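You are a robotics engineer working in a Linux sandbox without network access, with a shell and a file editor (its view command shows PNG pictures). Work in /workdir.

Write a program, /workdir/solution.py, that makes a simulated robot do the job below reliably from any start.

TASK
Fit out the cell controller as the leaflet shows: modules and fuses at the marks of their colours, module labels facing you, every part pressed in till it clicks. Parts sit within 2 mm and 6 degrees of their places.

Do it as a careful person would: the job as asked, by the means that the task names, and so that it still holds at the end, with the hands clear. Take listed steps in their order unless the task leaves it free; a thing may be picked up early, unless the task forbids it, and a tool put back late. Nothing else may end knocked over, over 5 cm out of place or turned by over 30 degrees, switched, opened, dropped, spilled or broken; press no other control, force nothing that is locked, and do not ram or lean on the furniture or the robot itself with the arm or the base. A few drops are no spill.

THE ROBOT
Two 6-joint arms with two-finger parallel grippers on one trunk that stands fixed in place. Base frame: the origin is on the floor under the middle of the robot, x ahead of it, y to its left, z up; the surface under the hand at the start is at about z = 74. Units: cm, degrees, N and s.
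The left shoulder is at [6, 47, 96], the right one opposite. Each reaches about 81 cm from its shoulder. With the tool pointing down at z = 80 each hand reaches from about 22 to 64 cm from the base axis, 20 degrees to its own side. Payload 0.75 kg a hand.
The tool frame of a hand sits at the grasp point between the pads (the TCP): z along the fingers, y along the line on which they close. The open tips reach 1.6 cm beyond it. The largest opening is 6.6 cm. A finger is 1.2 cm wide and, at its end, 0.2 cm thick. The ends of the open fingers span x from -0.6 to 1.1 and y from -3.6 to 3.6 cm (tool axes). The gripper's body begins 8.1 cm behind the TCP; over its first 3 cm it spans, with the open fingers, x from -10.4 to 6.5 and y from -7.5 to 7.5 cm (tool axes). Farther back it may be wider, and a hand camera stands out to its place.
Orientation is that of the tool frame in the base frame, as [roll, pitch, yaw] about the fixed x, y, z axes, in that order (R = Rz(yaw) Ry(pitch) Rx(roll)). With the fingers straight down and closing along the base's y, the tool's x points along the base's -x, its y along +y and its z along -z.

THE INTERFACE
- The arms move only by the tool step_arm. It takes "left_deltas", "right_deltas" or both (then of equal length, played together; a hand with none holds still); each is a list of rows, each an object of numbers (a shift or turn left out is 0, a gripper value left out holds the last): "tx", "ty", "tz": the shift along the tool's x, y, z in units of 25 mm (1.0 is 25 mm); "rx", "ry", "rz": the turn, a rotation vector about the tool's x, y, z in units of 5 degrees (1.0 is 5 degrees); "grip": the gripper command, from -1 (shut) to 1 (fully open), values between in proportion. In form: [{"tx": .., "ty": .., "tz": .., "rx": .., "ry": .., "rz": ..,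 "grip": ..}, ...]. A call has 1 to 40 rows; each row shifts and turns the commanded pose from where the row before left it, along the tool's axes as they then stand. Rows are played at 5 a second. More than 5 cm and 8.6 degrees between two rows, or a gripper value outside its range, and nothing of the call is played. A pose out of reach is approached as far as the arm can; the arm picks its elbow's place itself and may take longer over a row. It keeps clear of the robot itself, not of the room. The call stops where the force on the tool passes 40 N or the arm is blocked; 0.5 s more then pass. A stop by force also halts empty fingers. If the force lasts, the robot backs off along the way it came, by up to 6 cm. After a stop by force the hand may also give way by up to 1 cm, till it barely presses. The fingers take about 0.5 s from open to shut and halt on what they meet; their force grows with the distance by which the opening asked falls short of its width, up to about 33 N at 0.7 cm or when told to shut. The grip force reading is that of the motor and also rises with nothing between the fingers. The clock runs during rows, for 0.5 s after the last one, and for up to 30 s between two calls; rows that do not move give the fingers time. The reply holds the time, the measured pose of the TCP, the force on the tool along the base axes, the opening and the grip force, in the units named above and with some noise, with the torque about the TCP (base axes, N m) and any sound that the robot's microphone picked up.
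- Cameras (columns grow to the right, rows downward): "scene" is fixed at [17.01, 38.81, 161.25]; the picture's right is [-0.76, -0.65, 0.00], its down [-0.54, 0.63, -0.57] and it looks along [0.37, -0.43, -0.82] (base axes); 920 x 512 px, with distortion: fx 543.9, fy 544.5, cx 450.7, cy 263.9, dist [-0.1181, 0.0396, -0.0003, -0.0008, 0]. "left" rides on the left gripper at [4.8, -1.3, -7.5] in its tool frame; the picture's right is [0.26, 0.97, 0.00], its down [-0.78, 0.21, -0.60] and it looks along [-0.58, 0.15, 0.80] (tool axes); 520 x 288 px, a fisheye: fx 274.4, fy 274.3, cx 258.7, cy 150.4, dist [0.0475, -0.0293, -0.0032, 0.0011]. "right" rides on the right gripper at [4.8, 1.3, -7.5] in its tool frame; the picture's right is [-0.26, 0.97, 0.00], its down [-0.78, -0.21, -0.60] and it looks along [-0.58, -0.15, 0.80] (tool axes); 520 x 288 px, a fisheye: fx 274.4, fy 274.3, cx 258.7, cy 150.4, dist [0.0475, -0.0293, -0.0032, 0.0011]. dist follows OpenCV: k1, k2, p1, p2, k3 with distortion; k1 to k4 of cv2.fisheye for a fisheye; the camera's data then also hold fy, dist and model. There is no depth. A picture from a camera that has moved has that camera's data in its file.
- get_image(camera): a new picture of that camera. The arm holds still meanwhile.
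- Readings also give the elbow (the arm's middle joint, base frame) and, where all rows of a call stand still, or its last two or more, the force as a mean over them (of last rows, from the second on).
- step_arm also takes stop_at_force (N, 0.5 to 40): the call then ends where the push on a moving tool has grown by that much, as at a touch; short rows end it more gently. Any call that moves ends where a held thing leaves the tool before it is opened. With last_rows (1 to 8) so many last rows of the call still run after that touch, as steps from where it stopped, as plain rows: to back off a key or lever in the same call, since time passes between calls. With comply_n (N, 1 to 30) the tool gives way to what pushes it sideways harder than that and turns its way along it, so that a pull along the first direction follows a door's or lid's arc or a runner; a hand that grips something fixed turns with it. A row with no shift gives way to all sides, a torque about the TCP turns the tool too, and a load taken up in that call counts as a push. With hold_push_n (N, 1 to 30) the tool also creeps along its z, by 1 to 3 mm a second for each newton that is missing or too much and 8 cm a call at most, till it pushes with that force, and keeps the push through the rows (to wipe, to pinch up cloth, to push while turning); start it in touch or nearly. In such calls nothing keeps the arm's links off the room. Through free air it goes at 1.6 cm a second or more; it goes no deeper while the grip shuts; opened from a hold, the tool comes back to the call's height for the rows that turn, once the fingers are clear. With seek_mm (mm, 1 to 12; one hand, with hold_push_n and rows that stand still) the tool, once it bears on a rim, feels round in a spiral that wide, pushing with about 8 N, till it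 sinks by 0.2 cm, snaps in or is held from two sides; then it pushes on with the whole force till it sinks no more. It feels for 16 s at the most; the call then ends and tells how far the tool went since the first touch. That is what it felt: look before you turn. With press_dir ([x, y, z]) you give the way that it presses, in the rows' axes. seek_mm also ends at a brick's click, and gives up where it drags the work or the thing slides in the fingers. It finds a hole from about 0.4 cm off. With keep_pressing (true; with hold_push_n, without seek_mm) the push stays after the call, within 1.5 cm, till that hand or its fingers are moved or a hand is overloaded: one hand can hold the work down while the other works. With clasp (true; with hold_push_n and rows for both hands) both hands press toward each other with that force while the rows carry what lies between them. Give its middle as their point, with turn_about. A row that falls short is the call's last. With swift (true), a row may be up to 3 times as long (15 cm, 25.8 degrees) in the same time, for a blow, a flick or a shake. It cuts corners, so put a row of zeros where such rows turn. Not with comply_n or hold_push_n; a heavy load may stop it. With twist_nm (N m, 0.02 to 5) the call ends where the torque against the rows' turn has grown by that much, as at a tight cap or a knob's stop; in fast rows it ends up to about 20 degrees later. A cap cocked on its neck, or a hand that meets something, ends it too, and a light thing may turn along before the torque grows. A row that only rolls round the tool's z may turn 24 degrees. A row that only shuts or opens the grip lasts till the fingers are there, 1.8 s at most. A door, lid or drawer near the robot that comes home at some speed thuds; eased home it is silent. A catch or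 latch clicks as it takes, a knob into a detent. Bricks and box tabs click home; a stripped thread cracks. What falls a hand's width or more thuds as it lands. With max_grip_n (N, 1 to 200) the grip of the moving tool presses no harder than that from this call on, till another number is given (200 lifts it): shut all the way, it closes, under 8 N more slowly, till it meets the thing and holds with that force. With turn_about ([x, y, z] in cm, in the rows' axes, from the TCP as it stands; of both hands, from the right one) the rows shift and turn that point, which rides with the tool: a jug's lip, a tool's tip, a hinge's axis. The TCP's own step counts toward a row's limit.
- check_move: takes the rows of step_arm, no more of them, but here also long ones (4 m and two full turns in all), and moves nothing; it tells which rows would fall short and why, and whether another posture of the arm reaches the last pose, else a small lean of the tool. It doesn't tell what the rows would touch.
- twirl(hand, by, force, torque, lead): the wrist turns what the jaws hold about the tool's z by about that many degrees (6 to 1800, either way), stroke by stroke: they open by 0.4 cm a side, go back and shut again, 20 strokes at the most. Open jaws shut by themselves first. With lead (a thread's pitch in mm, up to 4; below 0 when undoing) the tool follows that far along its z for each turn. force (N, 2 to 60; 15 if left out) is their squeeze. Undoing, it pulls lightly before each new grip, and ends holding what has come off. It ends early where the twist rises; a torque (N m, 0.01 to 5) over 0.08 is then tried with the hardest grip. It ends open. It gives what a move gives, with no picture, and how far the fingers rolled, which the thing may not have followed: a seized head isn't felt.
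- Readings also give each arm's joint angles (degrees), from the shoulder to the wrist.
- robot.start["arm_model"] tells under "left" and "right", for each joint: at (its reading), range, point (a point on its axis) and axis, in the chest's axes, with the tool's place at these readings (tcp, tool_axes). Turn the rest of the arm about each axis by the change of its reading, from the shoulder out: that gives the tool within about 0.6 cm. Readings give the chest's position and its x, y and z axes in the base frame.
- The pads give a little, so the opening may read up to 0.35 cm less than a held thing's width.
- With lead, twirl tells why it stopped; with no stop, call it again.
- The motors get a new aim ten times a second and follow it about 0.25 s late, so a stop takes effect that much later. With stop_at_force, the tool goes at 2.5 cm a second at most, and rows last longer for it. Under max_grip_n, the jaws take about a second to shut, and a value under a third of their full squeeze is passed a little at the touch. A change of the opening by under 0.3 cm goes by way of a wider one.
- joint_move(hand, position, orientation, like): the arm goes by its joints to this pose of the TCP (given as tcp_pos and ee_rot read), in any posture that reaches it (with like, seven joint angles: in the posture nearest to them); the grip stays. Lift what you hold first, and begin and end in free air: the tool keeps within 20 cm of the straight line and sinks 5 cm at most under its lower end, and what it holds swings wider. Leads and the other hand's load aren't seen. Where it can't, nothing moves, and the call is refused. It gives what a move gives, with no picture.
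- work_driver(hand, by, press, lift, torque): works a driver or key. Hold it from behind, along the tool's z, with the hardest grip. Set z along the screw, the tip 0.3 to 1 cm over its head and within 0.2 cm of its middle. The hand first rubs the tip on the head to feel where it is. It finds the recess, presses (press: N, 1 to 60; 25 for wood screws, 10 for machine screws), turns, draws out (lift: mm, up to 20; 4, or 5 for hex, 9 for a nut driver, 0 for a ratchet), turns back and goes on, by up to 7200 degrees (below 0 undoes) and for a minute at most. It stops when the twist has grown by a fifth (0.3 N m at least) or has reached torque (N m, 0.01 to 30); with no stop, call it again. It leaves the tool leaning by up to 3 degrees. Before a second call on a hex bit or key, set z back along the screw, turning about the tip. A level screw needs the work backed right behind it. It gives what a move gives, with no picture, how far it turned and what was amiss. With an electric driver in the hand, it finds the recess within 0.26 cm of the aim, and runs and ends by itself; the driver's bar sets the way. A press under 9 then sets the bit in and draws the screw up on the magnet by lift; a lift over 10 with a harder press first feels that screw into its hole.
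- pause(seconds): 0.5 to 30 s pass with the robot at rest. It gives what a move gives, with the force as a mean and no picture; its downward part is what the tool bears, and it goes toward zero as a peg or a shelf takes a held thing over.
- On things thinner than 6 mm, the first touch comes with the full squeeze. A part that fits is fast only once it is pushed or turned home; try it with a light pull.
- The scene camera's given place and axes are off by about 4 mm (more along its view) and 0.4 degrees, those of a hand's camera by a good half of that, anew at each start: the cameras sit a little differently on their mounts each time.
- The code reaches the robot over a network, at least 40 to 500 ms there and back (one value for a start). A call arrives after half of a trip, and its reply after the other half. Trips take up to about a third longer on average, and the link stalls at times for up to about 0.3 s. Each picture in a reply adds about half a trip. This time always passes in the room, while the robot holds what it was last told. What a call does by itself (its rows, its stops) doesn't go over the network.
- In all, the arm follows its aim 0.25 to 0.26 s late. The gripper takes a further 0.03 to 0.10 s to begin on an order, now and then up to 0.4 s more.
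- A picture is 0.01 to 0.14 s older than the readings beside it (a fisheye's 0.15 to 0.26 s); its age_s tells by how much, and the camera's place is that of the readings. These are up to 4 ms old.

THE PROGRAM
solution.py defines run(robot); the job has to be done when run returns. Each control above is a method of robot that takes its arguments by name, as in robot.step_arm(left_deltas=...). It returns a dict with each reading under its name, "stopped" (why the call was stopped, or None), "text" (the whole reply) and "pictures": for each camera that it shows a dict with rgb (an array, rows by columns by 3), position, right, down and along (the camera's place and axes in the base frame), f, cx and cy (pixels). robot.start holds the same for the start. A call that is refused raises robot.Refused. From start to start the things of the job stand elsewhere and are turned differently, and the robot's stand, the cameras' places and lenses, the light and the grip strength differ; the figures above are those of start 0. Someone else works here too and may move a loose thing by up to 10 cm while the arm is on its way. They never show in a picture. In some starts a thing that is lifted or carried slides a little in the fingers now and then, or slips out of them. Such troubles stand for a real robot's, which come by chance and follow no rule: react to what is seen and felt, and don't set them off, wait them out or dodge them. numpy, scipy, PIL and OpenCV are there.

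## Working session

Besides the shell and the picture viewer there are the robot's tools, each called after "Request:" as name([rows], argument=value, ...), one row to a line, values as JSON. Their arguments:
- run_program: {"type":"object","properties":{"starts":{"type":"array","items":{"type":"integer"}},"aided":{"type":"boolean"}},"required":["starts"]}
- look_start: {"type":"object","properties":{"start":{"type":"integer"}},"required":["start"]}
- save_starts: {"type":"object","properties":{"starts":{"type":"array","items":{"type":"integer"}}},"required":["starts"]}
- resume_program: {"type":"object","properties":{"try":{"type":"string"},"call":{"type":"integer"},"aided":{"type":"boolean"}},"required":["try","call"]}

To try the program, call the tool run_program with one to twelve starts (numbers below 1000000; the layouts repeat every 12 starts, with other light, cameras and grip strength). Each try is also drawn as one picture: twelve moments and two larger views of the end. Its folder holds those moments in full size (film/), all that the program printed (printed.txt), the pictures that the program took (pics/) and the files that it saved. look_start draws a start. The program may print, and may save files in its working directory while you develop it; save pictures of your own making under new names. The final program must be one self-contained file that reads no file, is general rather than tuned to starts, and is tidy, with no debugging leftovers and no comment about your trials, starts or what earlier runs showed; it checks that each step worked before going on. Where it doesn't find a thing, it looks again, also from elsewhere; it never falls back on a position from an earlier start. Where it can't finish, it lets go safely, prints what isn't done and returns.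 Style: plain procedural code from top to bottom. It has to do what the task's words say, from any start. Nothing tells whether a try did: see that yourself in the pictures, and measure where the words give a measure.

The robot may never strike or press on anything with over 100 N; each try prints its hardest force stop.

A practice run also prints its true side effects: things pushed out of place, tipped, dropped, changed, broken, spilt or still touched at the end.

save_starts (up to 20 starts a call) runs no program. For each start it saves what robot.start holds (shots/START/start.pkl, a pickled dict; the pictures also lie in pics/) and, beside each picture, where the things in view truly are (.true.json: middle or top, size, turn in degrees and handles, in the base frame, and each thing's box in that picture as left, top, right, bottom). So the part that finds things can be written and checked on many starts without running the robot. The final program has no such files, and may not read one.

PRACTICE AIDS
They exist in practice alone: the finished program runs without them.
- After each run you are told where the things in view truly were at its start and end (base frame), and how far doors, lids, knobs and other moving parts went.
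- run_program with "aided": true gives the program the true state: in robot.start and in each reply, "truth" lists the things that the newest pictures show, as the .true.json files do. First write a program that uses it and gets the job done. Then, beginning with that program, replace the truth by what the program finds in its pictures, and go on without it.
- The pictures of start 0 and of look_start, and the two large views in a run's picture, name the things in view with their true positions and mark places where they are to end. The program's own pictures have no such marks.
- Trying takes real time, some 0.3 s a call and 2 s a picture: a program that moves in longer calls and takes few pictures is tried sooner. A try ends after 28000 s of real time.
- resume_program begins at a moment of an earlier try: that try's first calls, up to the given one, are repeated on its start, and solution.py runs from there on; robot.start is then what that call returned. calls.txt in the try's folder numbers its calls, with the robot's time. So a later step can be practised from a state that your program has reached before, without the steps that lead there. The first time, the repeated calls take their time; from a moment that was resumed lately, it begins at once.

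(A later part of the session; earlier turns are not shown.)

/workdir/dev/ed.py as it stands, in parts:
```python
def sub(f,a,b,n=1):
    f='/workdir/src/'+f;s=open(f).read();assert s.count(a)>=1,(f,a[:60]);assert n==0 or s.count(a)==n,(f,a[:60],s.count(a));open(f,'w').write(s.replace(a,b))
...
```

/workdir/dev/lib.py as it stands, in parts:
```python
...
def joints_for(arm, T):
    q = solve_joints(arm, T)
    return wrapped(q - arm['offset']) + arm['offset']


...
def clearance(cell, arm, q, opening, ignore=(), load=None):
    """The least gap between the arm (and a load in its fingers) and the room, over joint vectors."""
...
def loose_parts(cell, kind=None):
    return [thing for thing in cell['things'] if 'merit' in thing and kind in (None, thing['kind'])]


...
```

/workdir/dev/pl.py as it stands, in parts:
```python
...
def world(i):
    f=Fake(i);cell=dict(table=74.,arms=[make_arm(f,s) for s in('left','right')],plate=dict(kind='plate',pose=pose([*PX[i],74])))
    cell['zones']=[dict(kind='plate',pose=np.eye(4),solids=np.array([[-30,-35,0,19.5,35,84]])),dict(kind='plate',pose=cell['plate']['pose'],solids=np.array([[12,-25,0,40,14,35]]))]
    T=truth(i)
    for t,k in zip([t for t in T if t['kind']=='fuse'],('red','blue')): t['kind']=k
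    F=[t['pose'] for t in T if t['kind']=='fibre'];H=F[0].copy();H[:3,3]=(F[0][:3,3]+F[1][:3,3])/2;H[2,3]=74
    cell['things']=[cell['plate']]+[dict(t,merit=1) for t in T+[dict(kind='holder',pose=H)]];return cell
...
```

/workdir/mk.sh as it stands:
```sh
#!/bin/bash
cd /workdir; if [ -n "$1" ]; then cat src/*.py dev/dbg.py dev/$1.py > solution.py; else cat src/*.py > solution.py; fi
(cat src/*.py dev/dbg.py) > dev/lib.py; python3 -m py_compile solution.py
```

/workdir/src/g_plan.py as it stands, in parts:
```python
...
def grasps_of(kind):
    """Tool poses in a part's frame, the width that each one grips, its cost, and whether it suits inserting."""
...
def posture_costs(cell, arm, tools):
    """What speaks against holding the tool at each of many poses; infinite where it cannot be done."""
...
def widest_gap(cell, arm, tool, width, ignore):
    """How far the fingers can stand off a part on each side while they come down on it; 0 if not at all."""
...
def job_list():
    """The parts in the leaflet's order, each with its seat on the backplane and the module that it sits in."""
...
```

```bash
cd /workdir && cat src/e_motion.py
```

```text
# ---------------------------------------------------------------- moving

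def play(cell, arm, commands, **options):
    """Sends joint commands as rows, and gives the last reply."""
    poses = forward(arm, np.array([arm['command'], *commands]))
    rows = []
    for before, after in zip(poses, poses[1:]):
        step = inverse(before) @ after
        values = np.r_[step[:3, 3] / 2.5, rotvec(step[:3, :3]) / (5 * DEG), arm['grip']]
        rows.append(dict(zip(('tx', 'ty', 'tz', 'rx', 'ry', 'rz', 'grip'), values.tolist())))
    for first in range(0, len(rows), 40):
        reply = cell['robot'].step_arm(**{arm['side'] + '_deltas': rows[first:first + 40]}, **options)
        arm['command'] = arm['read'] = np.array(commands[:first + 40][-1])
        take_reading(arm, reply)
        if reply['stopped'] or 'commanded pose is now' in reply['text']:
            arm['command'] = arm['read'].copy()
            break
    return reply


def glide(cell, arm, path, pace=3.5, **options):
    """Follows joint waypoints, at `pace` cm a row at the most, starting and ending gently."""
    path = np.vstack([joints_of(arm), path])
    commands = [arm['command']]
    for before, after in zip(path, path[1:]):
        arm['heading'] = np.where(abs(after - before) > 0.1 * DEG, np.sign(after - before), arm['heading'])
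        lead = PLAY * arm['heading'] - SAG - arm['offset']
        commands += list(np.linspace(before, after, 2 + int(abs(after - before).max() / (3 * DEG))) + lead)
    poses = forward(arm, np.array(commands))
    shift = np.linalg.norm(np.diff(poses[:, :3, 3], axis=0), axis=1)
    swing = np.linalg.norm(rotvec(poses[1:, :3, :3] @ np.swapaxes(poses[:-1, :3, :3], 1, 2)), axis=1)
    joint = abs(np.diff(commands, axis=0)).max(1)
    way = np.r_[0, np.cumsum(np.max([shift / pace, swing / (8 * DEG), joint / (10 * DEG)], 0))]
    count = int(way[-1]) + 4
    speed = np.minimum(np.minimum(np.arange(1, count + 1), np.arange(count, 0, -1)) / 3, 1)
    stations = np.cumsum(speed) / speed.sum() * way[-1]
    commands = np.array([np.interp(stations, way, column) for column in np.transpose(commands)]).T
    reply = play(cell, arm, commands, **options)
    if reply['stopped'] and 'left the' not in reply['stopped']:
        raise RuntimeError('the %s arm was stopped: %s' % (arm['side'], reply['stopped']))
    return reply


def straight(arm, start, goal, spacing=1.0):
    """Joint waypoints that take the tool in a straight line from the joints `start` to a pose."""
    here = forward(arm, start)
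    twist = difference(goal, here)
    count = 1 + int(max(np.linalg.norm(twist[:3]) / spacing, np.linalg.norm(twist[3:]) / (4 * DEG)))
    poses = np.array([nudged(here, twist * (i + 1) / count, here[:3, 3]) for i in range(count)])
    path = solve_joints(arm, poses, start)
    straightest = arm['offset'][2] + arm['bend'] + 8 * DEG
    short = np.maximum(straightest - path[:, 2], 0)
    path[:, 1:3] += np.outer(short, [-0.5, 1])
    return np.clip(path, arm['low'] + arm['offset'] + 2 * DEG, arm['high'] + arm['offset'] - 2 * DEG)


def travel(cell, arm, goal):
    """Goes to the joints `goal` over everything that is known: up, across and down."""
    start, load = joints_of(arm), arm['held']
    ends = [forward(arm, q) for q in (start, goal)]
    opening = max(arm['opening'], 3.3 * (arm['grip'] + 1))
    for height in cell['table'] + np.arange(2, 40, 1.5):
        up, down = (straight(arm, q, shifted(T, max(0, height - T[2, 3]) * Z), 2.0)
                    for q, T in zip((start, goal), ends))
        across = np.linspace(up[-1], down[-1], 3 + int(abs(up[-1] - down[-1]).max() / (4 * DEG)))
        if clearance(cell, arm, across[1:-1], opening, load=load) > 2.0:
            return glide(cell, arm, np.vstack([up, across, down[::-1], goal]))
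    raise RuntimeError('no free way for the %s arm' % arm['side'])


def correct(cell, arm, goal, gain=1.0, pace=0.8):
    """One step of the joint commands toward a tool pose, taking up the play of joints that turn back."""
    error = solve_joints(arm, goal, joints_of(arm)) - joints_of(arm)
    heading = np.where(abs(error) > 0.3 * PLAY, np.sign(error), arm['heading'])
    start = arm['command'] + 0.85 * PLAY * (heading - arm['heading'])
    arm['heading'] = heading
    count = 2 + int(max(np.linalg.norm(difference(goal, tool_of(arm))[:3]) / pace, abs(error).max() / (3 * DEG)))
    commands = np.linspace(start, start + gain * error, count)
    commands[:, 2] = np.maximum(commands[:, 2], arm['bend'] + 5 * DEG)
    return play(cell, arm, np.clip(commands, arm['low'] + 0.5 * DEG, arm['high'] - 0.5 * DEG))


def settle(cell, arm, goal, sideways, upright, tries=5):
    """Corrects until the tool is within these distances of a pose. Tells whether it got there."""
    for attempt in range(tries + 1):
        miss = difference(goal, tool_of(arm))
        if np.hypot(*miss[:2]) < sideways and abs(miss[2]) < upright and np.linalg.norm(miss[3:]) < 1.2 * DEG:
            return True
        if attempt < tries:
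            correct(cell, arm, goal)
    return False


def set_opening(cell, arm, opening, rows=3, **options):
    arm['grip'] = float(np.clip(opening / 3.3 - 1, -1, 1))
    return play(cell, arm, [arm['command']] * rows, **options)


def anchor(cell, arm):
    """Gives the arm an aim that is known exactly: the place where it stands, a little higher."""
    q = arm['read'] - SAG - 2 * PLAY * [0, 1, 0, 0, 0, 0]
    T = forward(arm, q)
    angles = Rotation.from_matrix(T[:3, :3]).as_euler('xyz', degrees=True)
    reply = cell['robot'].joint_move(hand=arm['side'], position=T[:3, 3].tolist(), orientation=angles.tolist(),
                                     like=np.insert(q * arm['signs'] / DEG, 2, 0).tolist())
    arm['command'] = q
    take_reading(arm, reply)


def park(cell, arm):
    """Draws the arm back to its own side, keeping the roll of the hand."""
    goal = np.array([-arm['sign'] * 5, -10, 105, 0, 70, 0]) * DEG
    goal[5] = np.clip(joints_of(arm)[5], -150 * DEG, 150 * DEG)
    if cell['out'] is arm:
        travel(cell, arm, goal)
        cell['out'] = None


def bring_out(cell, arm):
    """Only one arm at a time is over the work."""
    if cell['out'] is not None and cell['out'] is not arm:
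        park(cell, cell['out'])
    cell['out'] = arm


# ---------------------------------------------------------------- looking

def look(cell, arm=None):
    """A view from an arm's camera, or from the scene camera."""
    name = arm['side'] if arm else 'scene'
    picture = cell['robot'].get_image(camera=name)['pictures'][name]
    if arm is None:
        return make_view(picture, camera_pose(picture), cell['table'])
    told = camera_pose(picture) @ inverse(arm['mount'])
    arm['bias'] += 0.2 * np.clip(told[:3, 3] - forward(arm, arm['read'])[:3, 3], -0.03, 0.03)
    arm['read'] = solve_joints(arm, told, arm['read'])
    tool = tool_of(arm)
    return make_view(picture, tool @ mount_of(arm), cell['table'], tool, arm['opening'])


def viewpoint(arm, target, distance, rotation):
    """The tool pose that shows a point just above the fingertips in the picture."""
    camera = pose(rotation=rotation) @ arm['mount']
    return pose(target - distance * camera[:3, :3] @ unit(np.array([0, -0.15, 1])) - camera[:3, 3], rotation)


def can_stand_at(cell, arm, q, gap=2.0):
    return joint_room(arm, q) > 6 * DEG and clearance(cell, arm, q, 6.6, load=arm['held']) > gap


def look_at(cell, arm, target, distance, grip=1.0):
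    """Brings the camera over a point and looks. Gives None where the arm cannot get there."""
    for pitch in (35, 45, 25, 55):
        for heading in (0, 20, -20, 40, -40, 60):
            q = joints_for(arm, viewpoint(arm, target, distance, leaning(pitch * DEG, -arm['sign'] * heading * DEG)))
            if can_stand_at(cell, arm, q) and q[5] * arm['sign'] < 0:
                bring_out(cell, arm)
                arm['grip'] = grip
                travel(cell, arm, q)
                return look(cell, arm)
    return None


def from_above(view, image, height, scale):
    """An image of a view, laid out on a level plane: rows along x, columns along y."""
    xs, ys = (np.arange(low, high, 1 / scale) for low, high in BENCH)
    points = np.stack(np.broadcast_arrays(xs[:, None], ys, view['table'] + height), -1)
    return read_pixels(image, project(view, points)), points


# ---------------------------------------------------------------- the backplane and the calibration

BENCH = ((20, 84), (-62, 44))


def find_plate(view):
    """The backplane's rough pose, from a match of its top view."""
    scale, half = 2, 34
    picture, points = from_above(view, view['image'], 1.5, scale)
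    shape, best = SHAPES['plate'], (0.0, None)
    cells = (grid_points(*[np.arange(-half, half + 1)] * 2) / scale) @ np.eye(2, 3)
    for yaw in np.arange(-40, 41, 4) * DEG:
        local = cells @ turn(Z, yaw)
        inside = ((local[:, None, :2] >= shape['low'][:, :2]) & (local[:, None, :2] < shape['high'][:, :2])).all(2)
        top = (inside * shape['high'][:, 2]).argmax(1)
        pattern = np.where(inside.any(1)[:, None], shape['colour'][top], PAINT['mat']).astype('f4')
        score = cv2.matchTemplate(picture, pattern.reshape(2 * half + 1, -1, 3), cv2.TM_CCOEFF_NORMED)
        row, column = np.unravel_index(score.argmax(), score.shape)
        if score.max() > best[0]:
            best = score.max(), pose(points[row + half, column + half] - 1.5 * Z, turn(Z, yaw))
    plate = dict(kind='plate', pose=best[1])
    about = plate['pose'][:3, 3]
    move = search_edges(view, [plate], [], Z, about, np.arange(-4, 5, 2) * DEG, (X, Y), 1.5)[1]
    fit = fit_edges(view, [plate], [], about, [2, 2, 2, 3 * DEG, 3 * DEG, 5 * DEG], (6, 4, 3, 2), move)
    found = fit['move'] @ plate['pose']
    if fit['share'] > 0.5 and fit['count'] > 100:
        return pose([*found[:2, 3], view['table']], turn(Z, yaw_of(found)))
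    return None


def sight_plate(cell, arm, view):
    """Measures the camera's pose against the backplane and adds it to the calibration."""
    plate, camera = cell['plate'], view['camera']
    others = [t for t in cell['things'] if t is not plate]
    known = sum(s['arm'] is arm for s in cell['sightings'])
    about = plate['pose'][:3, 3]
    reach = np.linalg.norm(about - camera[:3, 3]) * (0.18 if known < 2 else 0.07)
    rolls = np.arange(-6, 7, 3) * DEG if known < 2 else [0.0]
    move = search_edges(view, [plate], others, camera[:3, 2], about, rolls, camera[:3, :2].T, reach, 25)[1]
    fit = fit_edges(view, [plate], others, about, [3, 3, 3] + [6 * DEG] * 3, (10, 7, 5, 3, 2, 2), move)
    if fit['share'] < 0.55 or fit['count'] < 250:
        return False
    lever = np.eye(6)
    lever[:3, 3:] = np.cross(np.eye(3), camera[:3, 3] - about).T
    covariance = 2 * lever @ fit['covariance'] @ lever.T + np.diag(np.square([0.03] * 3 + [0.07 * DEG] * 3))
    cell['sightings'].append(dict(arm=arm, read=arm['read'].copy(), weight=np.linalg.inv(covariance),
                                  camera=inverse(fit['move'] @ plate['pose']) @ camera))
    adjust_calibration(cell)
    return True


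def adjust_calibration(cell):
    """The joint offsets, camera mounts and backplane pose that explain all sightings best."""
    arms, plate = cell['arms'], cell['plate']
    spread = np.r_[np.array([1, 1, 1, 3, 3, 3]) * DEG, [0.25] * 3, [0.25 * DEG] * 3]
    prior = 1 / np.r_[spread, spread, 3, 3, 1, 3 * DEG] ** 2
    for _ in range(4):
        state = np.r_[[v for arm in arms for v in (*arm['offset'], *arm['mount_error'])], 0, 0, 0, 0]
        normal, pull = np.diag(prior), -prior * state
        for sighting in cell['sightings']:
            arm = sighting['arm']
            q = sighting['read'] + arm['offset']
            expected, seen = forward(arm, q) @ mount_of(arm), plate['pose'] @ sighting['camera']
            J, first = np.zeros((6, 28)), 0 if arm is arms[0] else 12
            J[:, first:first + 6] = jacobian(arm, q, expected[:3, 3])
            J[:, first + 6:first + 12] = np.kron(np.eye(2), expected[:3, :3])
            J[:3, 24:27], J[:, 27] = -np.eye(3), -np.r_[np.cross(Z, seen[:3, 3] - plate['pose'][:3, 3]), Z]
            error = difference(seen, expected)
            sighting['misfit'] = error @ sighting['weight'] @ error
            weighted = J.T @ sighting['weight'] / (1 + sighting['misfit'] / 40 * sighting.get('settled', 0))
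            normal, pull = normal + weighted @ J, pull + weighted @ error
            sighting['settled'] = 1
        step = np.linalg.solve(normal, pull)
        for arm, part in zip(arms, step[:24].reshape(2, 2, 6)):
            arm['offset'], arm['mount_error'] = arm['offset'] + part[0], arm['mount_error'] + part[1]
        plate['pose'] = nudged(plate['pose'], np.r_[step[24:27], 0, 0, step[27]], plate['pose'][:3, 3])
    cell['table'] = plate['pose'][2, 3]


def calibrate(cell, arm):
    """Looks at the backplane from many sides, to learn how the arm's readings are off."""
    bring_out(cell, arm)
    for pitch, heading, on_top, distance, aside in (
            (0, 20, False, 34, 0), (10, 50, False, 28, 3), (-5, -10, False, 30, -4), (35, 0, True, 30, 0),
            (20, -20, True, 26, -5), (50, 15, True, 27, 0), (45, -25, True, 24, -3), (60, 0, True, 24, 2),
            (45, 0, True, 21, 4), (30, 0, True, 21, -3)):
        rotation = leaning(pitch * DEG, arm['sign'] * heading * DEG, on_top)
        for nearer in (0, 3, 6, 9):
            target = apply(cell['plate']['pose'], np.array([-nearer, arm['sign'] * (aside - nearer), 1.0]))
            q = joints_for(arm, viewpoint(arm, target, distance, rotation))
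            if can_stand_at(cell, arm, q) and forward(arm, q)[2, 3] > cell['table'] + 11:
                travel(cell, arm, q)
                sight_plate(cell, arm, look(cell, arm))
                break
    if sum(s['arm'] is arm and s['misfit'] < 60 for s in cell['sightings']) < 4:
        raise RuntimeError('the %s arm could not be calibrated' % arm['side'])


def open_cell(robot):
    """Parks both arms, finds the backplane and calibrates."""
    table = 74.0
    stand = dict(kind='plate', pose=np.eye(4), solids=np.array([[-30, -35, 0, 19.5, 35, table + 10]]))
    unknown = dict(kind='plate', pose=np.eye(4), solids=np.array([[25, -90, 0, 90, 90, table + 7]]))
    cell = dict(robot=robot, table=table, things=[], zones=[stand, unknown], sightings=[], out=None,
                arms=[make_arm(robot, side) for side in ('left', 'right')])
    for arm in cell['arms']:
        anchor(cell, arm)
        cell['out'] = arm
        park(cell, arm)
    found = find_plate(look(cell))
    for arm in cell['arms']:
        for x, y in ((50, 0), (45, -15 * arm['sign'])):
            view = look_at(cell, arm, np.array([x, y, table]), 36) if found is None else None
            found = find_plate(view) if view else found
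    if found is None:
        raise RuntimeError('the backplane was not found')
    cell['plate'] = dict(kind='plate', pose=found)
    cell['things'].append(cell['plate'])
    cell['zones'].append(dict(kind='plate', pose=found, solids=np.array([[12, -25, 0, 40, 14, 35]])))
    return cell
```

```bash
cd /workdir && cat src/f_find.py src/g_plan.py
```

```text
# ---------------------------------------------------------------- finding the parts

HUES = dict(mat=[(88, 125, 98), (100, 136, 108)], neutral=[(128, 140, 130), (134, 138, 122)],
            blue=[(54, 97, 150)], yellow=[(195, 180, 45)], orange=[(205, 125, 50)], red=[(165, 45, 38)],
            purple=[(130, 75, 160)], green=[(55, 128, 60), (82, 138, 86)])
HUE_OF = dict(power='neutral', network='blue', input='neutral', drive='neutral', safety='yellow', plug='green',
              relay='orange', red='red', blue='blue', fibre='purple', holder='neutral')
GREYS = dict(drive=(0, 112), power=(112, 172), input=(172, 400))


def hue_table():
    """For every colour, in 64 steps a channel, the hue that it is nearest to in shade or gloss."""
    def features(rgb):
        return (rgb - rgb.mean(-1, keepdims=True)) / (rgb.max(-1, keepdims=True) + 25)
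    colours = features(grid_points(*[np.arange(2, 256, 4.0)] * 3)).astype('f4')
    nearest = []
    for name, paints in HUES.items():
        glosses = (0,) if name in ('mat', 'green') else (0, 25)
        samples = [np.multiply(p, shade) + gloss for p in paints for shade in (0.45, 1.0) for gloss in glosses]
        nearest.append(np.min([((colours - features(s)) ** 2).sum(1) for s in samples], 0))
    return np.argmin(nearest, 0).astype(np.uint8).reshape(64, 64, 64)


HUE_TABLE = hue_table()


def hue_map(view, hue):
    """1 where a picture shows a hue. A plug's row of buttons counts as part of its green."""
    if 'hues' not in view:
        view['hues'] = HUE_TABLE[tuple(np.moveaxis(np.clip(view['image'] / 4, 0, 63).astype(int), -1, 0))]
    shown = (view['hues'] == list(HUES).index(hue)).astype('f4')
    if hue == 'green':
        shown = cv2.morphologyEx(shown, cv2.MORPH_CLOSE, np.ones((9, 9)))
    return shown * view['open']


def resting_poses(kind, fallen):
    """How a part stands on a level surface, or the ways that it can lie there, about its middle."""
    size = np.array(SIZE[kind])
    ways = [np.eye(3)]
    if fallen:
        ways = [turn(X, np.pi / 2), turn(Y, np.pi / 2), turn(X, np.pi)]
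        ways += [turn(Y, -np.pi / 2)] * (kind in MODULES)
    return [pose(abs(R[2] @ size) / 2 * Z, R) @ pose(-size[2] / 2 * Z) for R in ways]


def middle_of(part):
    return apply(part['pose'], SIZE[part['kind']][2] / 2 * Z)


def paint_check(view, part, others):
    """The share of a part's painted faces that show its hue, and the brightness of their upper ones."""
    kind, origin = part['kind'], view['camera'][:3, 3]
    paint, centre = np.array(PAINT[kind], float), SIZE[kind][2] * 0.6 * Z
    points = (box_points(kind, 0.45) - centre) * 0.85 + centre
    if kind == 'fibre':
        points = grid_points([-0.45, 0.45], np.linspace(-0.5, 0.5, 5), [4.7, 4.9])
    leds = grid_points([-2.4, -2.26], [-0.8, 0, 0.8], [6.07]) if kind in MODULES else points[:0]
    points = apply(part['pose'], np.vstack([points, leds]))
    pixels = project(view, points)
    _, colour, owner = cast_rays(view, unit(points - origin), [part] + others)
    shown = (owner == 0) & (read_pixels(view['open'], pixels) > 0.99)
    painted, lit = (shown & (unit(colour) @ unit(np.array(p, float)) > 0.99999) for p in (paint, PAINT['led']))
    if painted.sum() < 8:
        return np.nan, 0.0
    light = (colour[:, 1] / paint[1])[painted]
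    brightness = read_pixels(view['image'], pixels[painted])[:, 1] / light
    share = read_pixels(hue_map(view, HUE_OF[kind]), pixels[painted]).mean()
    if kind in MODULES and part['pose'][2, 2] > 0.9:
        glow = read_pixels(view['image'], pixels[lit]) if lit.any() else np.ones((1, 3))
        share *= 1 if np.median(glow[:, 1] / (glow[:, [0, 2]].max(1) + 1)) > 1.25 else 0.4
    return share, np.median(brightness[light > min(0.9, light.max() - 0.01)])


def refit(view, part, others, shift=0.5, twist=8 * DEG, reaches=(5, 3, 2), lean=0.2 * DEG):
    """A part that rests on the bench, fitted anew, with 'quality' from 0 to 1 for how well it shows."""
    fit = fit_edges(view, [part], others, middle_of(part), [shift, shift, 0.1, lean, lean, twist], reaches)
    part = dict(part, pose=fit['move'] @ part['pose'], count=fit['count'])
    share, part['brightness'] = paint_check(view, part, others)
    low, high = GREYS.get(part['kind'], (0, 125 if part['kind'] == 'holder' else 999))
    fitting = share > 0 and fit['count'] >= (8 if part['kind'] == 'fibre' else 14) and low <= part['brightness'] < high
    part['quality'] = fit['share'] * min(1, share / (0.9 if part['kind'] == 'fibre' else 0.6)) * bool(fitting) * (1 - 0.1 * min(fit['scatter'], 1))
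    return part


def spots_of(view, kind, height, others):
    """Places where the picture shows a patch of a part's hue that no known thing explains."""
    scale, shown = 4, hue_map(view, HUE_OF[kind])
    if kind in GREYS:
        low, high = GREYS[kind]
        shown *= (view['image'][..., 1] > 0.45 * low) & (view['image'][..., 1] < high)
    for thing in others:
        for solid in SHAPES[thing['kind']]['solids'] if thing['kind'] == 'plate' or thing.get('seated') else ():
            corners = project(view, apply(thing['pose'], grid_points(*np.linspace(solid[:3], solid[3:], 5).T)))
            cv2.fillConvexPoly(shown, cv2.convexHull(np.rint(corners).astype(np.int32)), 0)
    patch, points = from_above(view, shown, height, scale)
    window = int(0.9 * min(SIZE[kind][:2]) * scale) | 1
    near = cv2.GaussianBlur(cv2.blur(patch, (window, window)), (0, 0), window / 3)
    strong = (near > (0.2 if kind == 'fibre' else 0.4)) & (cv2.blur(patch, (14 * scale + 1,) * 2) < 0.45)
    strong &= np.linalg.norm((points - view['camera'][:3, 3])[..., :2], axis=-1) < 1.3 * (
        view['camera'][2, 3] - view['table'])
    spots, points = [], points[strong][np.argsort(-near[strong])]
    while len(points):
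        spots.append(points[0])
        points = points[np.linalg.norm(points - points[0], axis=1) > min(SIZE[kind][:2])]
    return spots


def find_parts(view, kind, others, fallen=False, near=None, radius=12):
    """All parts of a kind that a view shows, the clearest first, apart from the known `others`."""
    found, holders = [], [thing for thing in others if thing['kind'] == 'holder']
    for rest in resting_poses(kind, fallen):
        top = apply(rest, box_points(kind))[:, 2].max()
        for spot in spots_of(view, kind, top if kind == 'fibre' else 0.8 * top, others):
            sure = [part for part in found if part['quality'] > 0.8]
            if near is not None and np.linalg.norm((spot - near)[:2]) > radius:
                continue
            if distance_to(sure, spot) < 0.8 or distance_to(others, spot - 0.3 * top * Z) < -0.2:
                continue
            part = dict(kind=kind, pose=shifted(rest, [*spot[:2], view['table']]))
            reach = 2.8 if kind == 'fibre' and fallen else 0.32 * max(SIZE[kind][:2]) + 0.2
            quarters = np.arange(-45, 315 if fallen or kind in MODULES else 135, 10).reshape(-1, 9) * DEG
            for holder in holders if kind == 'fibre' and not fallen else ():
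                if distance_to([holder], part['pose'][:3, 3] + Z) < 0.3:
                    part['pose'], quarters = shifted(part['pose'], HOLDER_FLOOR * Z), [[yaw_of(holder['pose'])]]
            for angles in quarters:
                score, move = search_edges(view, [part], others, Z, middle_of(part), angles, (X, Y), reach)
                if score > 0.2:
                    found.append(refit(view, moved([part], move)[0], others))
    kept = []
    for part in sorted(found, key=lambda p: -p['quality']):
        if part['quality'] > 0.55 and distance_to(kept, middle_of(part)) > 0.3:
            if part['pose'][0, 0] < 0 and not fallen and kind not in MODULES:
                part['pose'] = part['pose'] @ pose(rotation=turn(Z, np.pi))
            kept.append(part)
    return kept


def forget(cell, thing):
    cell['things'] = [other for other in cell['things'] if other is not thing]


def loose_parts(cell, kind=None):
    return [thing for thing in cell['things'] if 'merit' in thing and kind in (None, thing['kind'])]


def note_parts(cell, view, kinds, fallen=False, near=None, radius=12):
    """Brings what is known of the loose things up to date with a view. Gives those that it shows."""
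    for thing in loose_parts(cell):
        others = [other for other in cell['things'] if other is not thing]
        close = np.linalg.norm(middle_of(thing) - view['camera'][:3, 3]) < 35
        if close and thing['kind'] != 'fibre' and paint_check(view, thing, others)[0] < 0.15:
            forget(cell, thing)
    shown = []
    for kind in kinds:
        others = [t for t in cell['things'] if 'merit' not in t or any(t is s for s in shown)
                  or t['kind'] == 'holder' != kind]
        if kind == 'holder':
            caps = spots_of(view, 'fibre', SIZE['fibre'][2], others)
            parts = [part for cap in caps[:2] for part in find_parts(view, kind, others, near=cap, radius=4)
                     if distance_to([part], cap - 3.5 * Z) < 0][:1]
        else:
            parts = find_parts(view, kind, others, fallen, near, radius)
        for part in parts:
            part['merit'] = part['quality'] ** 2 * np.sqrt(part['count'])
            rivals = [t for t in loose_parts(cell) if {t['kind'], kind} != {'holder', 'fibre'}
                      and min(distance_to([t], middle_of(part)), distance_to([part], middle_of(t))) < 0.4]
            if all(part['merit'] > (0.7 if t['kind'] == kind else 1.0) * t['merit'] for t in rivals):
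                for rival in rivals:
                    forget(cell, rival)
                cell['things'].append(part)
                shown.append(part)
    return shown


def survey(cell, arm, kinds, fallen=False, shift=0.0):
    """Looks over an arm's half of the bench, with the fingers shut so that they hide little."""
    middle = cell['plate']['pose'][1, 3]
    for x, aside in ((42, 4), (42, 19), (42, 32), (54, 31), (64, 28), (57, 18)):
        target = np.array([x + shift, middle - arm['sign'] * (aside - shift), cell['table'] + 2])
        view = look_at(cell, arm, target, 28, grip=-0.95)
        if view:
            note_parts(cell, view, kinds, fallen)


# ---------------------------------------------------------------- planning grasps

TIP = np.array([0.3, 0, 1.0])       # the middle of the fingertips' touch, in the tool frame
GRIP_POINTS = dict({name: [(0, 0, 4.8), (0, 0, 5.4), (-1.3, 0, 5.0), (1.3, 0, 5.0)] for name in MODULES},
                   plug=[(0, 0, 1.95)], relay=[(0, 0, 2.6), (0, 0, 3.4)], red=[(0, 0, 1.95)],
                   blue=[(0, 0, 1.95)], fibre=[(0, 0, 4.3)])
STAGING_COST = 6.0


def grasps_of(kind):
    """Tool poses in a part's frame, the width that each one grips, its cost, and whether it suits inserting."""
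    poses, widths, costs, inserts = [], [], [], []
    for number, point in enumerate(GRIP_POINTS[kind]):
        for across, on_top in np.ndindex(2, 2):
            for angle in range(-180, 180, 5):
                insert = on_top and not across and 10 <= angle <= 65
                if insert or angle % 15 == 0 and not (across and point[0]):
                    rotation = leaning(angle * DEG, across * np.pi / 2, on_top)
                    poses.append(pose(point - rotation @ TIP, rotation))
                    widths.append(SIZE[kind][1 - across])
                    costs.append(min(number, 2) + across * (1.0 + 2.0 * (kind in MODULES)))
                    inserts.append(insert and not point[0])
    return np.array(poses), np.array(widths), np.array(costs), np.array(inserts, bool)


def posture_costs(cell, arm, tools):
    """What speaks against holding the tool at each of many poses; infinite where it cannot be done."""
    costs = np.full(len(tools), np.inf)
    i = np.flatnonzero(tools[:, 2, 2] < -0.4)
    hand = np.vstack([FINGER_POINTS[:8], BODY_POINTS[-24:]])
    lowest = tools[i, 2, :3] @ hand.T + tools[i, 2, 3:] - np.r_[[0.0] * 8, [BODY_RADIUS] * 24]
    i = i[lowest.min(1) > cell['table'] + 0.05]
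    if len(i):
        q = joints_for(arm, tools[i])
        read = (q - arm['offset']) / DEG
        cost = (np.maximum(40 - read[:, 2], 0) / 8) ** 2 + (np.maximum(30 - read[:, 4], 0) / 12) ** 2
        cost += (np.maximum(read[:, 1] - 61, 0) / 3) ** 2 + (np.maximum(abs(read[:, 5]) - 160, 0) / 8) ** 2
        cost += (np.arccos(-tools[i, 2, 2]) / (50 * DEG)) ** 2
        cost += 1.0 * (tools[i, 2, 0] < -0.1) + 0.7 * (read[:, 5] * arm['sign'] > 60)
        costs[i] = np.where(joint_room(arm, q) > 4 * DEG, cost, np.inf)
    return costs


def widest_gap(cell, arm, tool, width, ignore):
    """How far the fingers can stand off a part on each side while they come down on it; 0 if not at all."""
    q = joints_for(arm, tool)
    way = np.vstack([q, straight(arm, q, shifted(tool, 6 * Z), 1.0)])
    for gap in np.minimum((1.0, 0.7, 0.45, 0.25), (6.6 - width) / 2):
        if clearance(cell, arm, way, width + 2 * gap, ignore) > (0.2 if gap > 0.5 else 0.03):
            return gap
    return 0.0


def staging_poses(cell, part, fallen):
    """Free places on the bench, in front of the backplane and near the part, to set it down for a new grip."""
    plate, kind = cell['plate']['pose'], part['kind']
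    spots = apply(plate, grid_points(np.arange(-21, -10, 2.0), np.arange(-9, 16, 3.0), [0.0]))
    spots = np.vstack([spots, apply(plate, grid_points(np.arange(-18, 7, 6.0), [-28, -20, 20, 27], [0.0]))])
    others = [thing for thing in cell['things'] if thing is not part]
    room = distance_to(others, spots + 0.3 * Z) - np.hypot(*SIZE[kind][:2]) / 2
    keep = np.argsort(-np.minimum(room, 3.5), kind='stable')[:max(1, (room > 0.8).sum())]
    poses = [pose(spots[i], turn(Z, yaw * DEG)) for i in keep[:40] for yaw in (-45, -30, -15, 0, 15, 30)]
    costs = [0.4 * max(0, 3.5 - room[i]) for i in keep[:40] for _ in range(6)]
    roomy = [i for i in keep if room[i] > 3][::4][:5] if fallen or abs(yaw_of(part['pose'])) > 60 * DEG else []
    for rest in resting_poses(kind, False) + resting_poses(kind, True)[:2] * bool(fallen):
        poses += [pose(spots[i], turn(Z, yaw * DEG)) @ rest for i in roomy for yaw in range(0, 360, 30)]
    return np.array(poses), np.r_[costs, np.ones(len(poses) - len(costs))]


def plan_move(cell, part, seat):
    """The cheapest first leg of a part's way to its seat, which may lead over the bench for a new grip.

    Gives the arm, the grasp, its width, the fingers' gaps at both ends, the pose where the leg ends,
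    whether that is the seat, and the cost of the whole way; or None.
    """
    grasps, widths, grasp_costs, inserts = grasps_of(part['kind'])
    stages, stage_costs = staging_poses(cell, part, lean_of(part['pose']) > 30 * DEG)
    places = np.array([part['pose'], seat, *stages])
    tools = places[:, None] @ grasps
    costs = np.stack([posture_costs(cell, arm, tools.reshape(-1, 4, 4)).reshape(tools.shape[:2])
                      for arm in cell['arms']], 1) + grasp_costs / 2
    costs[1, :, ~inserts] = np.inf
    costs = costs.reshape(len(places), -1)
    usable = np.flatnonzero(np.isfinite(costs).any(0))
    costs, gaps = costs[:, usable], {}
    for _ in range(1500):
        onward, routes = costs[1], []
        for _ in range(4):
            leaving = costs[2:] + onward
            through = costs[2:] + (leaving.min(1) + stage_costs + STAGING_COST)[:, None]
            routes.append((costs[0] + onward, leaving, through))
            onward = through.min(0)
            if routes[-1][0].min() < (len(routes) + 0.5) * STAGING_COST:
                break
        legs = int(np.argmin([route[0].min() for route in routes]))
        total, grasp = routes[legs][0].min(), routes[legs][0].argmin()
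        if not np.isfinite(total):
            return None
        stops = [(0, grasp)]
        for _, leaving, through in routes[:legs][::-1]:
            stage = through[:, grasp].argmin()
            stops.append((stage + 2, grasp))
            grasp = leaving[stage].argmin()
            stops.append((stage + 2, grasp))
        stops.append((1, grasp))
        settled = True
        for place, column in stops:
            if (place, column) not in gaps:
                side, g = divmod(usable[column], len(grasps))
                gap = gaps[place, column] = widest_gap(cell, cell['arms'][side], tools[place, g], widths[g], [part])
                wanted = 0.45 if place == 1 else min(1.0, (6.6 - widths[g]) / 2)
                costs[place, column] += 8 * max(0, wanted - gap) ** 2 if gap else np.inf
                settled &= gap >= wanted
        if settled:
            side, g = divmod(usable[stops[0][1]], len(grasps))
            return dict(arm=cell['arms'][side], grasp=grasps[g], width=widths[g], gaps=(gaps[stops[0]], gaps[stops[1]]),
                        goal=places[stops[1][0]], final=legs == 0, cost=total)
    return None


def job_list():
    """The parts in the leaflet's order, each with its seat on the backplane and the module that it sits in."""
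    top = SOCKET_FLOOR + SIZE['power'][2]
    bays = dict(zip(MODULES, BAY_Y))
    jobs = [(name, name + ' module', (BAY_X, y, SOCKET_FLOOR), None) for name, y in bays.items()]
    jobs += [('fibre', name + ' transceiver', (BAY_X + x, bays['network'], top - CAGE_DEPTH), 'network')
             for name, x in zip(('rear', 'front'), CAGE_X)]
    jobs += [('plug', 'plug of the %s module' % name, (BAY_X + SLOT_X, y, top - FOOT), name)
             for name, y in bays.items() if name != 'network']
    jobs += [('relay', 'relay %d' % (i + 1), (ROW_X, y, SOCKET_FLOOR), None) for i, y in enumerate(RELAY_Y)]
    jobs += [(name, name + ' fuse', (ROW_X, y, SOCKET_FLOOR), None) for name, y in FUSE_Y.items()]
    return [dict(kind=kind, name=name, seat=pose(seat), host=host) for kind, name, seat, host in jobs]
```

```bash
cd /workdir && cat dev/pl.py dev/dbg.py dev/exp2.py dev/fake.py dev/ev.py dev/ed.py dev/mont.py; rm -f dev/ba1.pkl dev/ba2.pkl; ls runs
```

```text
from ev import *
from fake import Fake
PX=[(54.9,-6.6),(55.7,-6.2),(53.9,-6),(55.5,-6),(55.1,-5.7),(56.8,-5.8),(54.3,-6.3),(55.3,-6.1),(54.9,-6.1),(54.9,-6),(55.4,-6),(55.7,-5.6)]
def world(i):
    f=Fake(i);cell=dict(table=74.,arms=[make_arm(f,s) for s in('left','right')],plate=dict(kind='plate',pose=pose([*PX[i],74])))
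    cell['zones']=[dict(kind='plate',pose=np.eye(4),solids=np.array([[-30,-35,0,19.5,35,84]])),dict(kind='plate',pose=cell['plate']['pose'],solids=np.array([[12,-25,0,40,14,35]]))]
    T=truth(i)
    for t,k in zip([t for t in T if t['kind']=='fuse'],('red','blue')): t['kind']=k
    F=[t['pose'] for t in T if t['kind']=='fibre'];H=F[0].copy();H[:3,3]=(F[0][:3,3]+F[1][:3,3])/2;H[2,3]=74
    cell['things']=[cell['plate']]+[dict(t,merit=1) for t in T+[dict(kind='holder',pose=H)]];return cell
def show(m,part):
    a=m['arm'];T=part['pose']@m['grasp'];q=joints_for(a,m['goal']@m['grasp'])/DEG;g=m['grasp']
    return f"{a['side'][0]}{np.arccos(-T[2,2])/DEG:.0f}{'x' if abs(g[0,1])>.5 else ''}{'u' if T[2,0]<-.1 else ''}"+(f"g{m['gaps'][0]:.1f}" if m['gaps'][0]<1 else '')+(f"[{q[1]:.0f},{q[2]:.0f}]" if m['final'] and (q[1]>62 or q[2]<36) else '')+('' if m['final'] else '>')
if __name__=='__main__':
  for i in map(int,sys.argv[1:]):
    cell=world(i);o=[];t0=time.time()
    for job in job_list():
        seat=cell['plate']['pose']@job['seat'];s=job['kind'][:3]+' '
        for n in range(5):
            M=[(plan_move(cell,p,seat),p) for p in loose_parts(cell,job['kind'])];M=[x for x in M if x[0]]
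            if not M: s+='FAIL';p=loose_parts(cell,job['kind'])[0];p['pose']=seat;p.pop('merit');break
            m,p=min(M,key=lambda x:x[0]['cost']);s+=show(m,p);p['pose']=m['goal']
            if m['final']: p.pop('merit');break
        o.append(s)
    print(i,round(time.time()-t0),'; '.join(o),flush=True)
import pickle,time,sys
np.set_printoptions(linewidth=200,suppress=True,precision=2)
OUT=[None]
def P(*a):
    if OUT[0] is None: OUT[0]=open('out.txt','a')
    print(*a,file=OUT[0],flush=True)
VIEWS=[]
def overlay(view,targets,others=(),s=2):
    im=cv2.resize(np.ascontiguousarray(view['rgb'][:,:,::-1]),None,fx=s,fy=s,interpolation=cv2.INTER_CUBIC)
    if len(targets):
        for u in visible_edges(view,list(targets),list(others),side=0.4)['pixels']: cv2.circle(im,tuple(np.rint((u+.5)*s-.5).astype(int)),1 if s>2 else 0,(255,0,255),-1)
    return im
def slim(view): return {k:v for k,v in view.items() if isinstance(k,str) and k not in('image','open','labels')}
def dump(cell,name):
    pickle.dump({k:v for k,v in cell.items() if k!='robot'},open(name,'wb'))
def wrap(name,after):
    f=globals()[name]
    def g(*a,**k):
        t=time.process_time();r=f(*a,**k);after(r,time.process_time()-t,*a,**k);return r
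    globals()[name]=g
NCALL=[0];LAST={}
class Spy:
    def __init__(s,r,n=0): s.r=r;s.start=r.start;s.Refused=r.Refused;NCALL[0]=n
    def __getattr__(s,k):
        def f(**kw):
            r=getattr(s.r,k)(**kw);NCALL[0]+=1
            if r.get('truth'): LAST['truth']=r['truth']
            if 'time_s' in r: LAST['t']=r['time_s']
            extra=[l for l in r['text'].split('\n') if l and not l.startswith(('time_s','left_','right_','chest','left joints','right joints'))]
            if extra and k!='get_image': P('  #',NCALL[0],k,' | '.join(extra)[:400])
            return r
        return f
wrap('sight_plate',lambda r,t,cell,arm,view:(VIEWS.append((arm['side'],arm['read'].copy(),arm['opening'],slim(view))),P('sight',NCALL[0],LAST['t'],arm['side'],r,round(t,1),arm['offset']/DEG,arm['mount_error'][:3],cell['plate']['pose'][:3,3],round(yaw_of(cell['plate']['pose'])/DEG,2),np.array([s['misfit'] for s in cell['sightings']]).round(0)[-3:],'e',(arm['command']-arm['read'])/DEG,arm['heading'])))
wrap('find_plate',lambda r,t,v:P('plate',None if r is None else r[:3,3],t))
def run(robot):
    cell=open_cell(Spy(robot))
    try:
      for arm in cell['arms'][::-1]:
        calibrate(cell,arm)
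        s=arm['sign']
        for x,y in ((45,-20),(62,-22),(60,-38),(43,-37),(40,-5)) if s>0 else ((44,8),(60,14),(66,22),(50,22),(40,24)):
            v=look_at(cell,arm,np.array([x,y,76.]),27)
            if v: VIEWS.append((arm['side'],arm['read'].copy(),arm['opening'],slim(v)))
            P('look',x,y,v is not None,NCALL[0],LAST['t'])
      park(cell,arm);VIEWS.append(('scene',None,None,slim(look(cell))))
      P([round(s['misfit']) for s in cell['sightings']])
    finally: dump(cell,'cell.pkl');pickle.dump(VIEWS,open('views.pkl','wb'))
# kinematic stand-in for dry runs
from lib import *
import lib
class Fake:
    class Refused(Exception): pass
    def __init__(s,i):
        s.start=pickle.load(open(f'/workdir/shots/{i}/start.pkl','rb'));s.T={h:pose(s.start[h+'_tcp_pos'],Rotation.from_euler('xyz',s.start[h+'_ee_rot'],degrees=True).as_matrix()) for h in('left','right')};s.rows=0
    def reply(s):
        r=dict(s.start)
        for h,T in s.T.items(): r[h+'_tcp_pos']=T[:3,3].tolist();r[h+'_ee_rot']=Rotation.from_matrix(T[:3,:3]).as_euler('xyz',degrees=True)
        return r
    def joint_move(s,hand,position,orientation,like): return s.reply()
    def step_arm(s,**k):
        for h in s.T:
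            for d in k.get(h+'_deltas',[]):
                t=np.array([d[a] for a in('tx','ty','tz')])*2.5;w=np.array([d[a] for a in('rx','ry','rz')])*5;s.rows+=1
                assert np.linalg.norm(t)<5 and np.linalg.norm(w)<8.6,(t,w)
                s.T[h]=s.T[h]@pose(t,turn(w,DEG))
        return s.reply()
    def get_image(s,camera):
        p=dict(s.start['pictures'][camera])
        if camera!='scene':
            C=s.T[camera]@make_arm(s,camera)['mount'];p.update(position=C[:3,3],right=C[:3,0],down=C[:3,1],along=C[:3,2])
        return dict(pictures={camera:p},text='')
if __name__=='__main__':
    for i in range(12):
        t=time.time();p=Fake(i).start['pictures']['scene'];r=find_plate(make_view(p,camera_pose(p),74.));print(i,None if r is None else (r[:3,3],round(yaw_of(r)/DEG,1)),round(time.time()-t,1))
    f=Fake(5);cell=open_cell(f)
    lib.sight_plate=lambda c,a,v:print(a['side'],tool_of(a)[:3,3],joints_of(a)/DEG,f.rows)
    for a in cell['arms']:
        try: calibrate(cell,a)
        except RuntimeError as e: print(e)
from lib import *
import json,glob
from mont import mont
def truth(st):
    th={};out=[]
    for c in ['scene','left','right']:
        for t in json.load(open(f'/workdir/shots/{st%12}/pics/000_{c}.true.json'))['things']: th[(t['name'],tuple(t['centre']))]=t
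    for (n,c),t in sorted(th.items()):
        k={'terminal':'plug','plug-in':'fuse'}.get(n.split()[0],n.split()[0])
        out.append(dict(kind=k,pose=pose([c[0],c[1],t['foot_top_z'][0]],turn(Z,(t['yaw']+90)*DEG))))
    return out
def views(run):
    cell=pickle.load(open(f'/workdir/runs/{run}/cell.pkl','rb'));out=[]
    for side,q,op,v in pickle.load(open(f'/workdir/runs/{run}/views.pkl','rb')):
        if side=='scene': out.append(make_view(v,v['camera'],cell['table']));continue
        arm=cell['arms'][side=='right'];T=forward(arm,q+arm['offset']);out.append(make_view(v,T@mount_of(arm),cell['table'],T,op))
    return cell,out
if __name__=='__main__':
  ims=[]
  for run in sys.argv[1:]:
    cell,V=views(run);TT=truth(int(run.split('start')[1]));side=[s for s,*_ in pickle.load(open(f'/workdir/runs/{run}/views.pkl','rb'))]
    idx=[i for i in range(len(V)) if i in range(10,15) or i>=25]
    for i in idx:
        v=V[i];t=time.time();F=[];o=[]
        for k in list(SIZE)[:-1]:
            for p in find_parts(v,k,[cell['plate']]):
                F.append(p);c=[t for t in TT if t['kind']==k or t['kind']=='fuse' and k in('red','blue')]
                d=min([(np.linalg.norm((t['pose']-p['pose'])[:2,3]),wrapped(yaw_of(t['pose'])-yaw_of(p['pose']))/DEG) for t in c],default=(0,0))
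                o.append(f"{k[:3]} {p['quality']:.2f}"+(f" b{p['brightness']:.0f}" if HUE_OF[k]=='neutral' else '')+(f" !{d[0]:.1f},{d[1]:.0f}" if d[0]>1 or abs(d[1])>5 else ''))
        print(run,i,round(time.time()-t,1),'; '.join(o));ims.append(overlay(v,F,[cell['plate']],1)[:288,:520])
        if i in(11,26): ims.append(np.array([(98,125,88),(128,128,128),(200,80,0),(0,220,220),(0,120,250),(0,0,200),(200,0,200),(0,200,0)],'u1')[v['hues']])
  mont(ims[:12],3,'../v/a.png',1)
def sub(f,a,b,n=1):
    f='/workdir/src/'+f;s=open(f).read();assert s.count(a)>=1,(f,a[:60]);assert n==0 or s.count(a)==n,(f,a[:60],s.count(a));open(f,'w').write(s.replace(a,b))
def redef(f,name,text):
    import re
    f='/workdir/src/'+f;s=open(f).read();m=re.search(r'^def %s\(.*?(?=^\S|\Z)'%name,s,re.S|re.M)
    i=m.start();j=re.compile(r'^\S',re.M).search(s,s.index('\n',i));j=j.start() if j else len(s)
    open(f,'w').write(s[:i]+(text.strip('\n')+'\n\n\n' if text else '')+s[j:])
import sys,cv2,numpy as np
def mont(ims,cols,out,s=2,labels=None):
    h=max(i.shape[0] for i in ims); w=max(i.shape[1] for i in ims)
    L=[]
    for k,i in enumerate(ims):
        c=np.zeros((h,w,3),np.uint8); c[:i.shape[0],:i.shape[1]]=i
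        if s!=1: c=cv2.resize(c,None,fx=s,fy=s,interpolation=cv2.INTER_CUBIC)
        if labels: cv2.putText(c,str(labels[k]),(4,16),0,.5,(0,255,255),1)
        L.append(c)
    while len(L)%cols: L.append(L[0]*0)
    cv2.imwrite(out,np.vstack([np.hstack(L[i:i+cols]) for i in range(0,len(L),cols)]))
if __name__=='__main__':
    cols=int(sys.argv[1]); s=float(sys.argv[2]); fs=sys.argv[3:]
    ims=[cv2.imread(f[:-1] if f.endswith('r') else f) for f in fs]
    ims=[i[::-1,::-1] if f.endswith('r') else i for i,f in zip(ims,fs)]
    mont(ims,cols,'/workdir/v/a.png',s,[f.split('/')[-1] for f in fs])
002_start1
003_start0
004_start0
004_start5
004_start9
005_start3
006_start5
007_start5
008_start2
008_start7
```

View /workdir/start0/pics/000_scene.png

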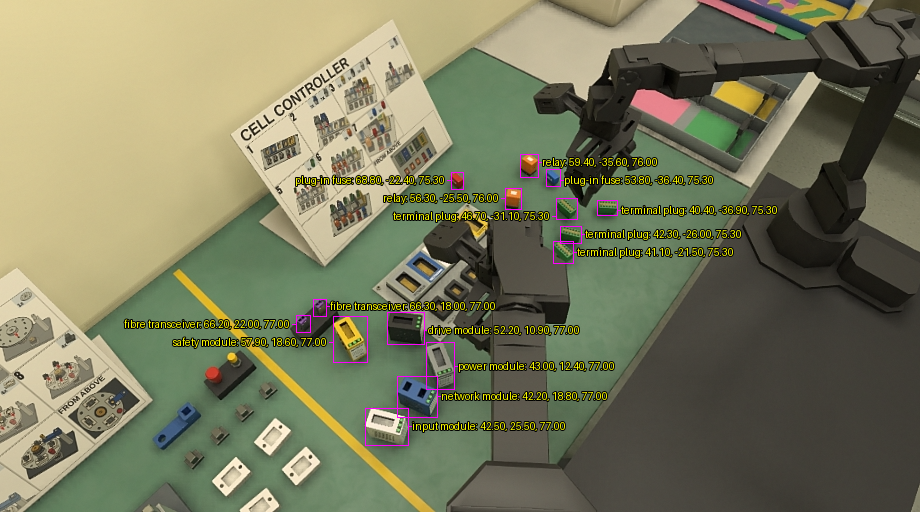

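```bash
cd /workdir/dev && python3 - <<'E'
from ed import *
sub('g_plan.py',"np.arccos(-tools[i, 2, 2])","np.arccos(np.minimum(-tools[i, 2, 2], 1))")
E
cd .. && ./mk.sh exp2 && cd dev && cat > z.py <<'E'
from pl import *
cell=world(0)
J=job_list()
for job in J[:1]:
    p=loose_parts(cell,job['kind'])[0];p['pose']=cell['plate']['pose']@job['seat'];p.pop('merit')
job=J[1];p=loose_parts(cell,'network')[0];seat=cell['plate']['pose']@job['seat']
G,W,C,I=grasps_of('network')
for arm in cell['arms']:
    T=seat@G[I];c=posture_costs(cell,arm,T);print(c)
    print([widest_gap(cell,arm,t,2.98,[p]) for t in T])
    print([round(clearance(cell,arm,joints_for(arm,t),2.98+.5,[p]),2) for t in T])
E
python3 z.py
```

```text
[inf inf inf inf inf inf inf inf inf inf inf inf inf inf inf inf inf inf inf inf inf inf inf inf]
[np.float64(1.0), np.float64(1.0), np.float64(1.0), 0.0, 0.0, 0.0, 0.0, 0.0, 0.0, 0.0, 0.0, 0.0, np.float64(1.0), np.float64(1.0), np.float64(1.0), 0.0, 0.0, 0.0, 0.0, 0.0, 0.0, 0.0, 0.0, 0.0]
[np.float64(1.55), np.float64(1.31), np.float64(0.37), np.float64(-0.5), np.float64(-1.29), np.float64(-1.21), np.float64(-0.73), np.float64(-0.39), np.float64(-0.11), np.float64(0.0), np.float64(0.0), np.float64(0.0), np.float64(1.75), np.float64(1.34), np.float64(0.4), np.float64(-0.48), np.float64(-0.94), np.float64(-1.05), np.float64(-0.67), np.float64(-0.33), np.float64(-0.0), np.float64(0.0), np.float64(0.0), np.float64(0.0)]
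[ inf  inf  inf  inf  inf  inf  inf 2.65 2.01 2.06 2.53 3.51  inf  inf  inf  inf  inf  inf  inf 2.13 1.61 1.68 2.07 2.86]
[np.float64(1.0), np.float64(1.0), np.float64(1.0), np.float64(1.0), np.float64(0.45), 0.0, 0.0, 0.0, 0.0, 0.0, 0.0, 0.0, np.float64(1.0), np.float64(1.0), np.float64(1.0), np.float64(1.0), np.float64(0.7), np.float64(0.45), np.float64(0.45), 0.0, 0.0, 0.0, 0.0, 0.0]
[np.float64(3.12), np.float64(3.01), np.float64(2.36), np.float64(1.48), np.float64(0.58), np.float64(0.0), np.float64(0.0), np.float64(0.0), np.float64(0.0), np.float64(0.0), np.float64(0.0), np.float64(0.0), np.float64(3.64), np.float64(3.4), np.float64(2.58), np.float64(1.71), np.float64(0.84), np.float64(0.27), np.float64(0.2), np.float64(0.0), np.float64(0.0), np.float64(0.0), np.float64(0.0), np.float64(0.0)]
```

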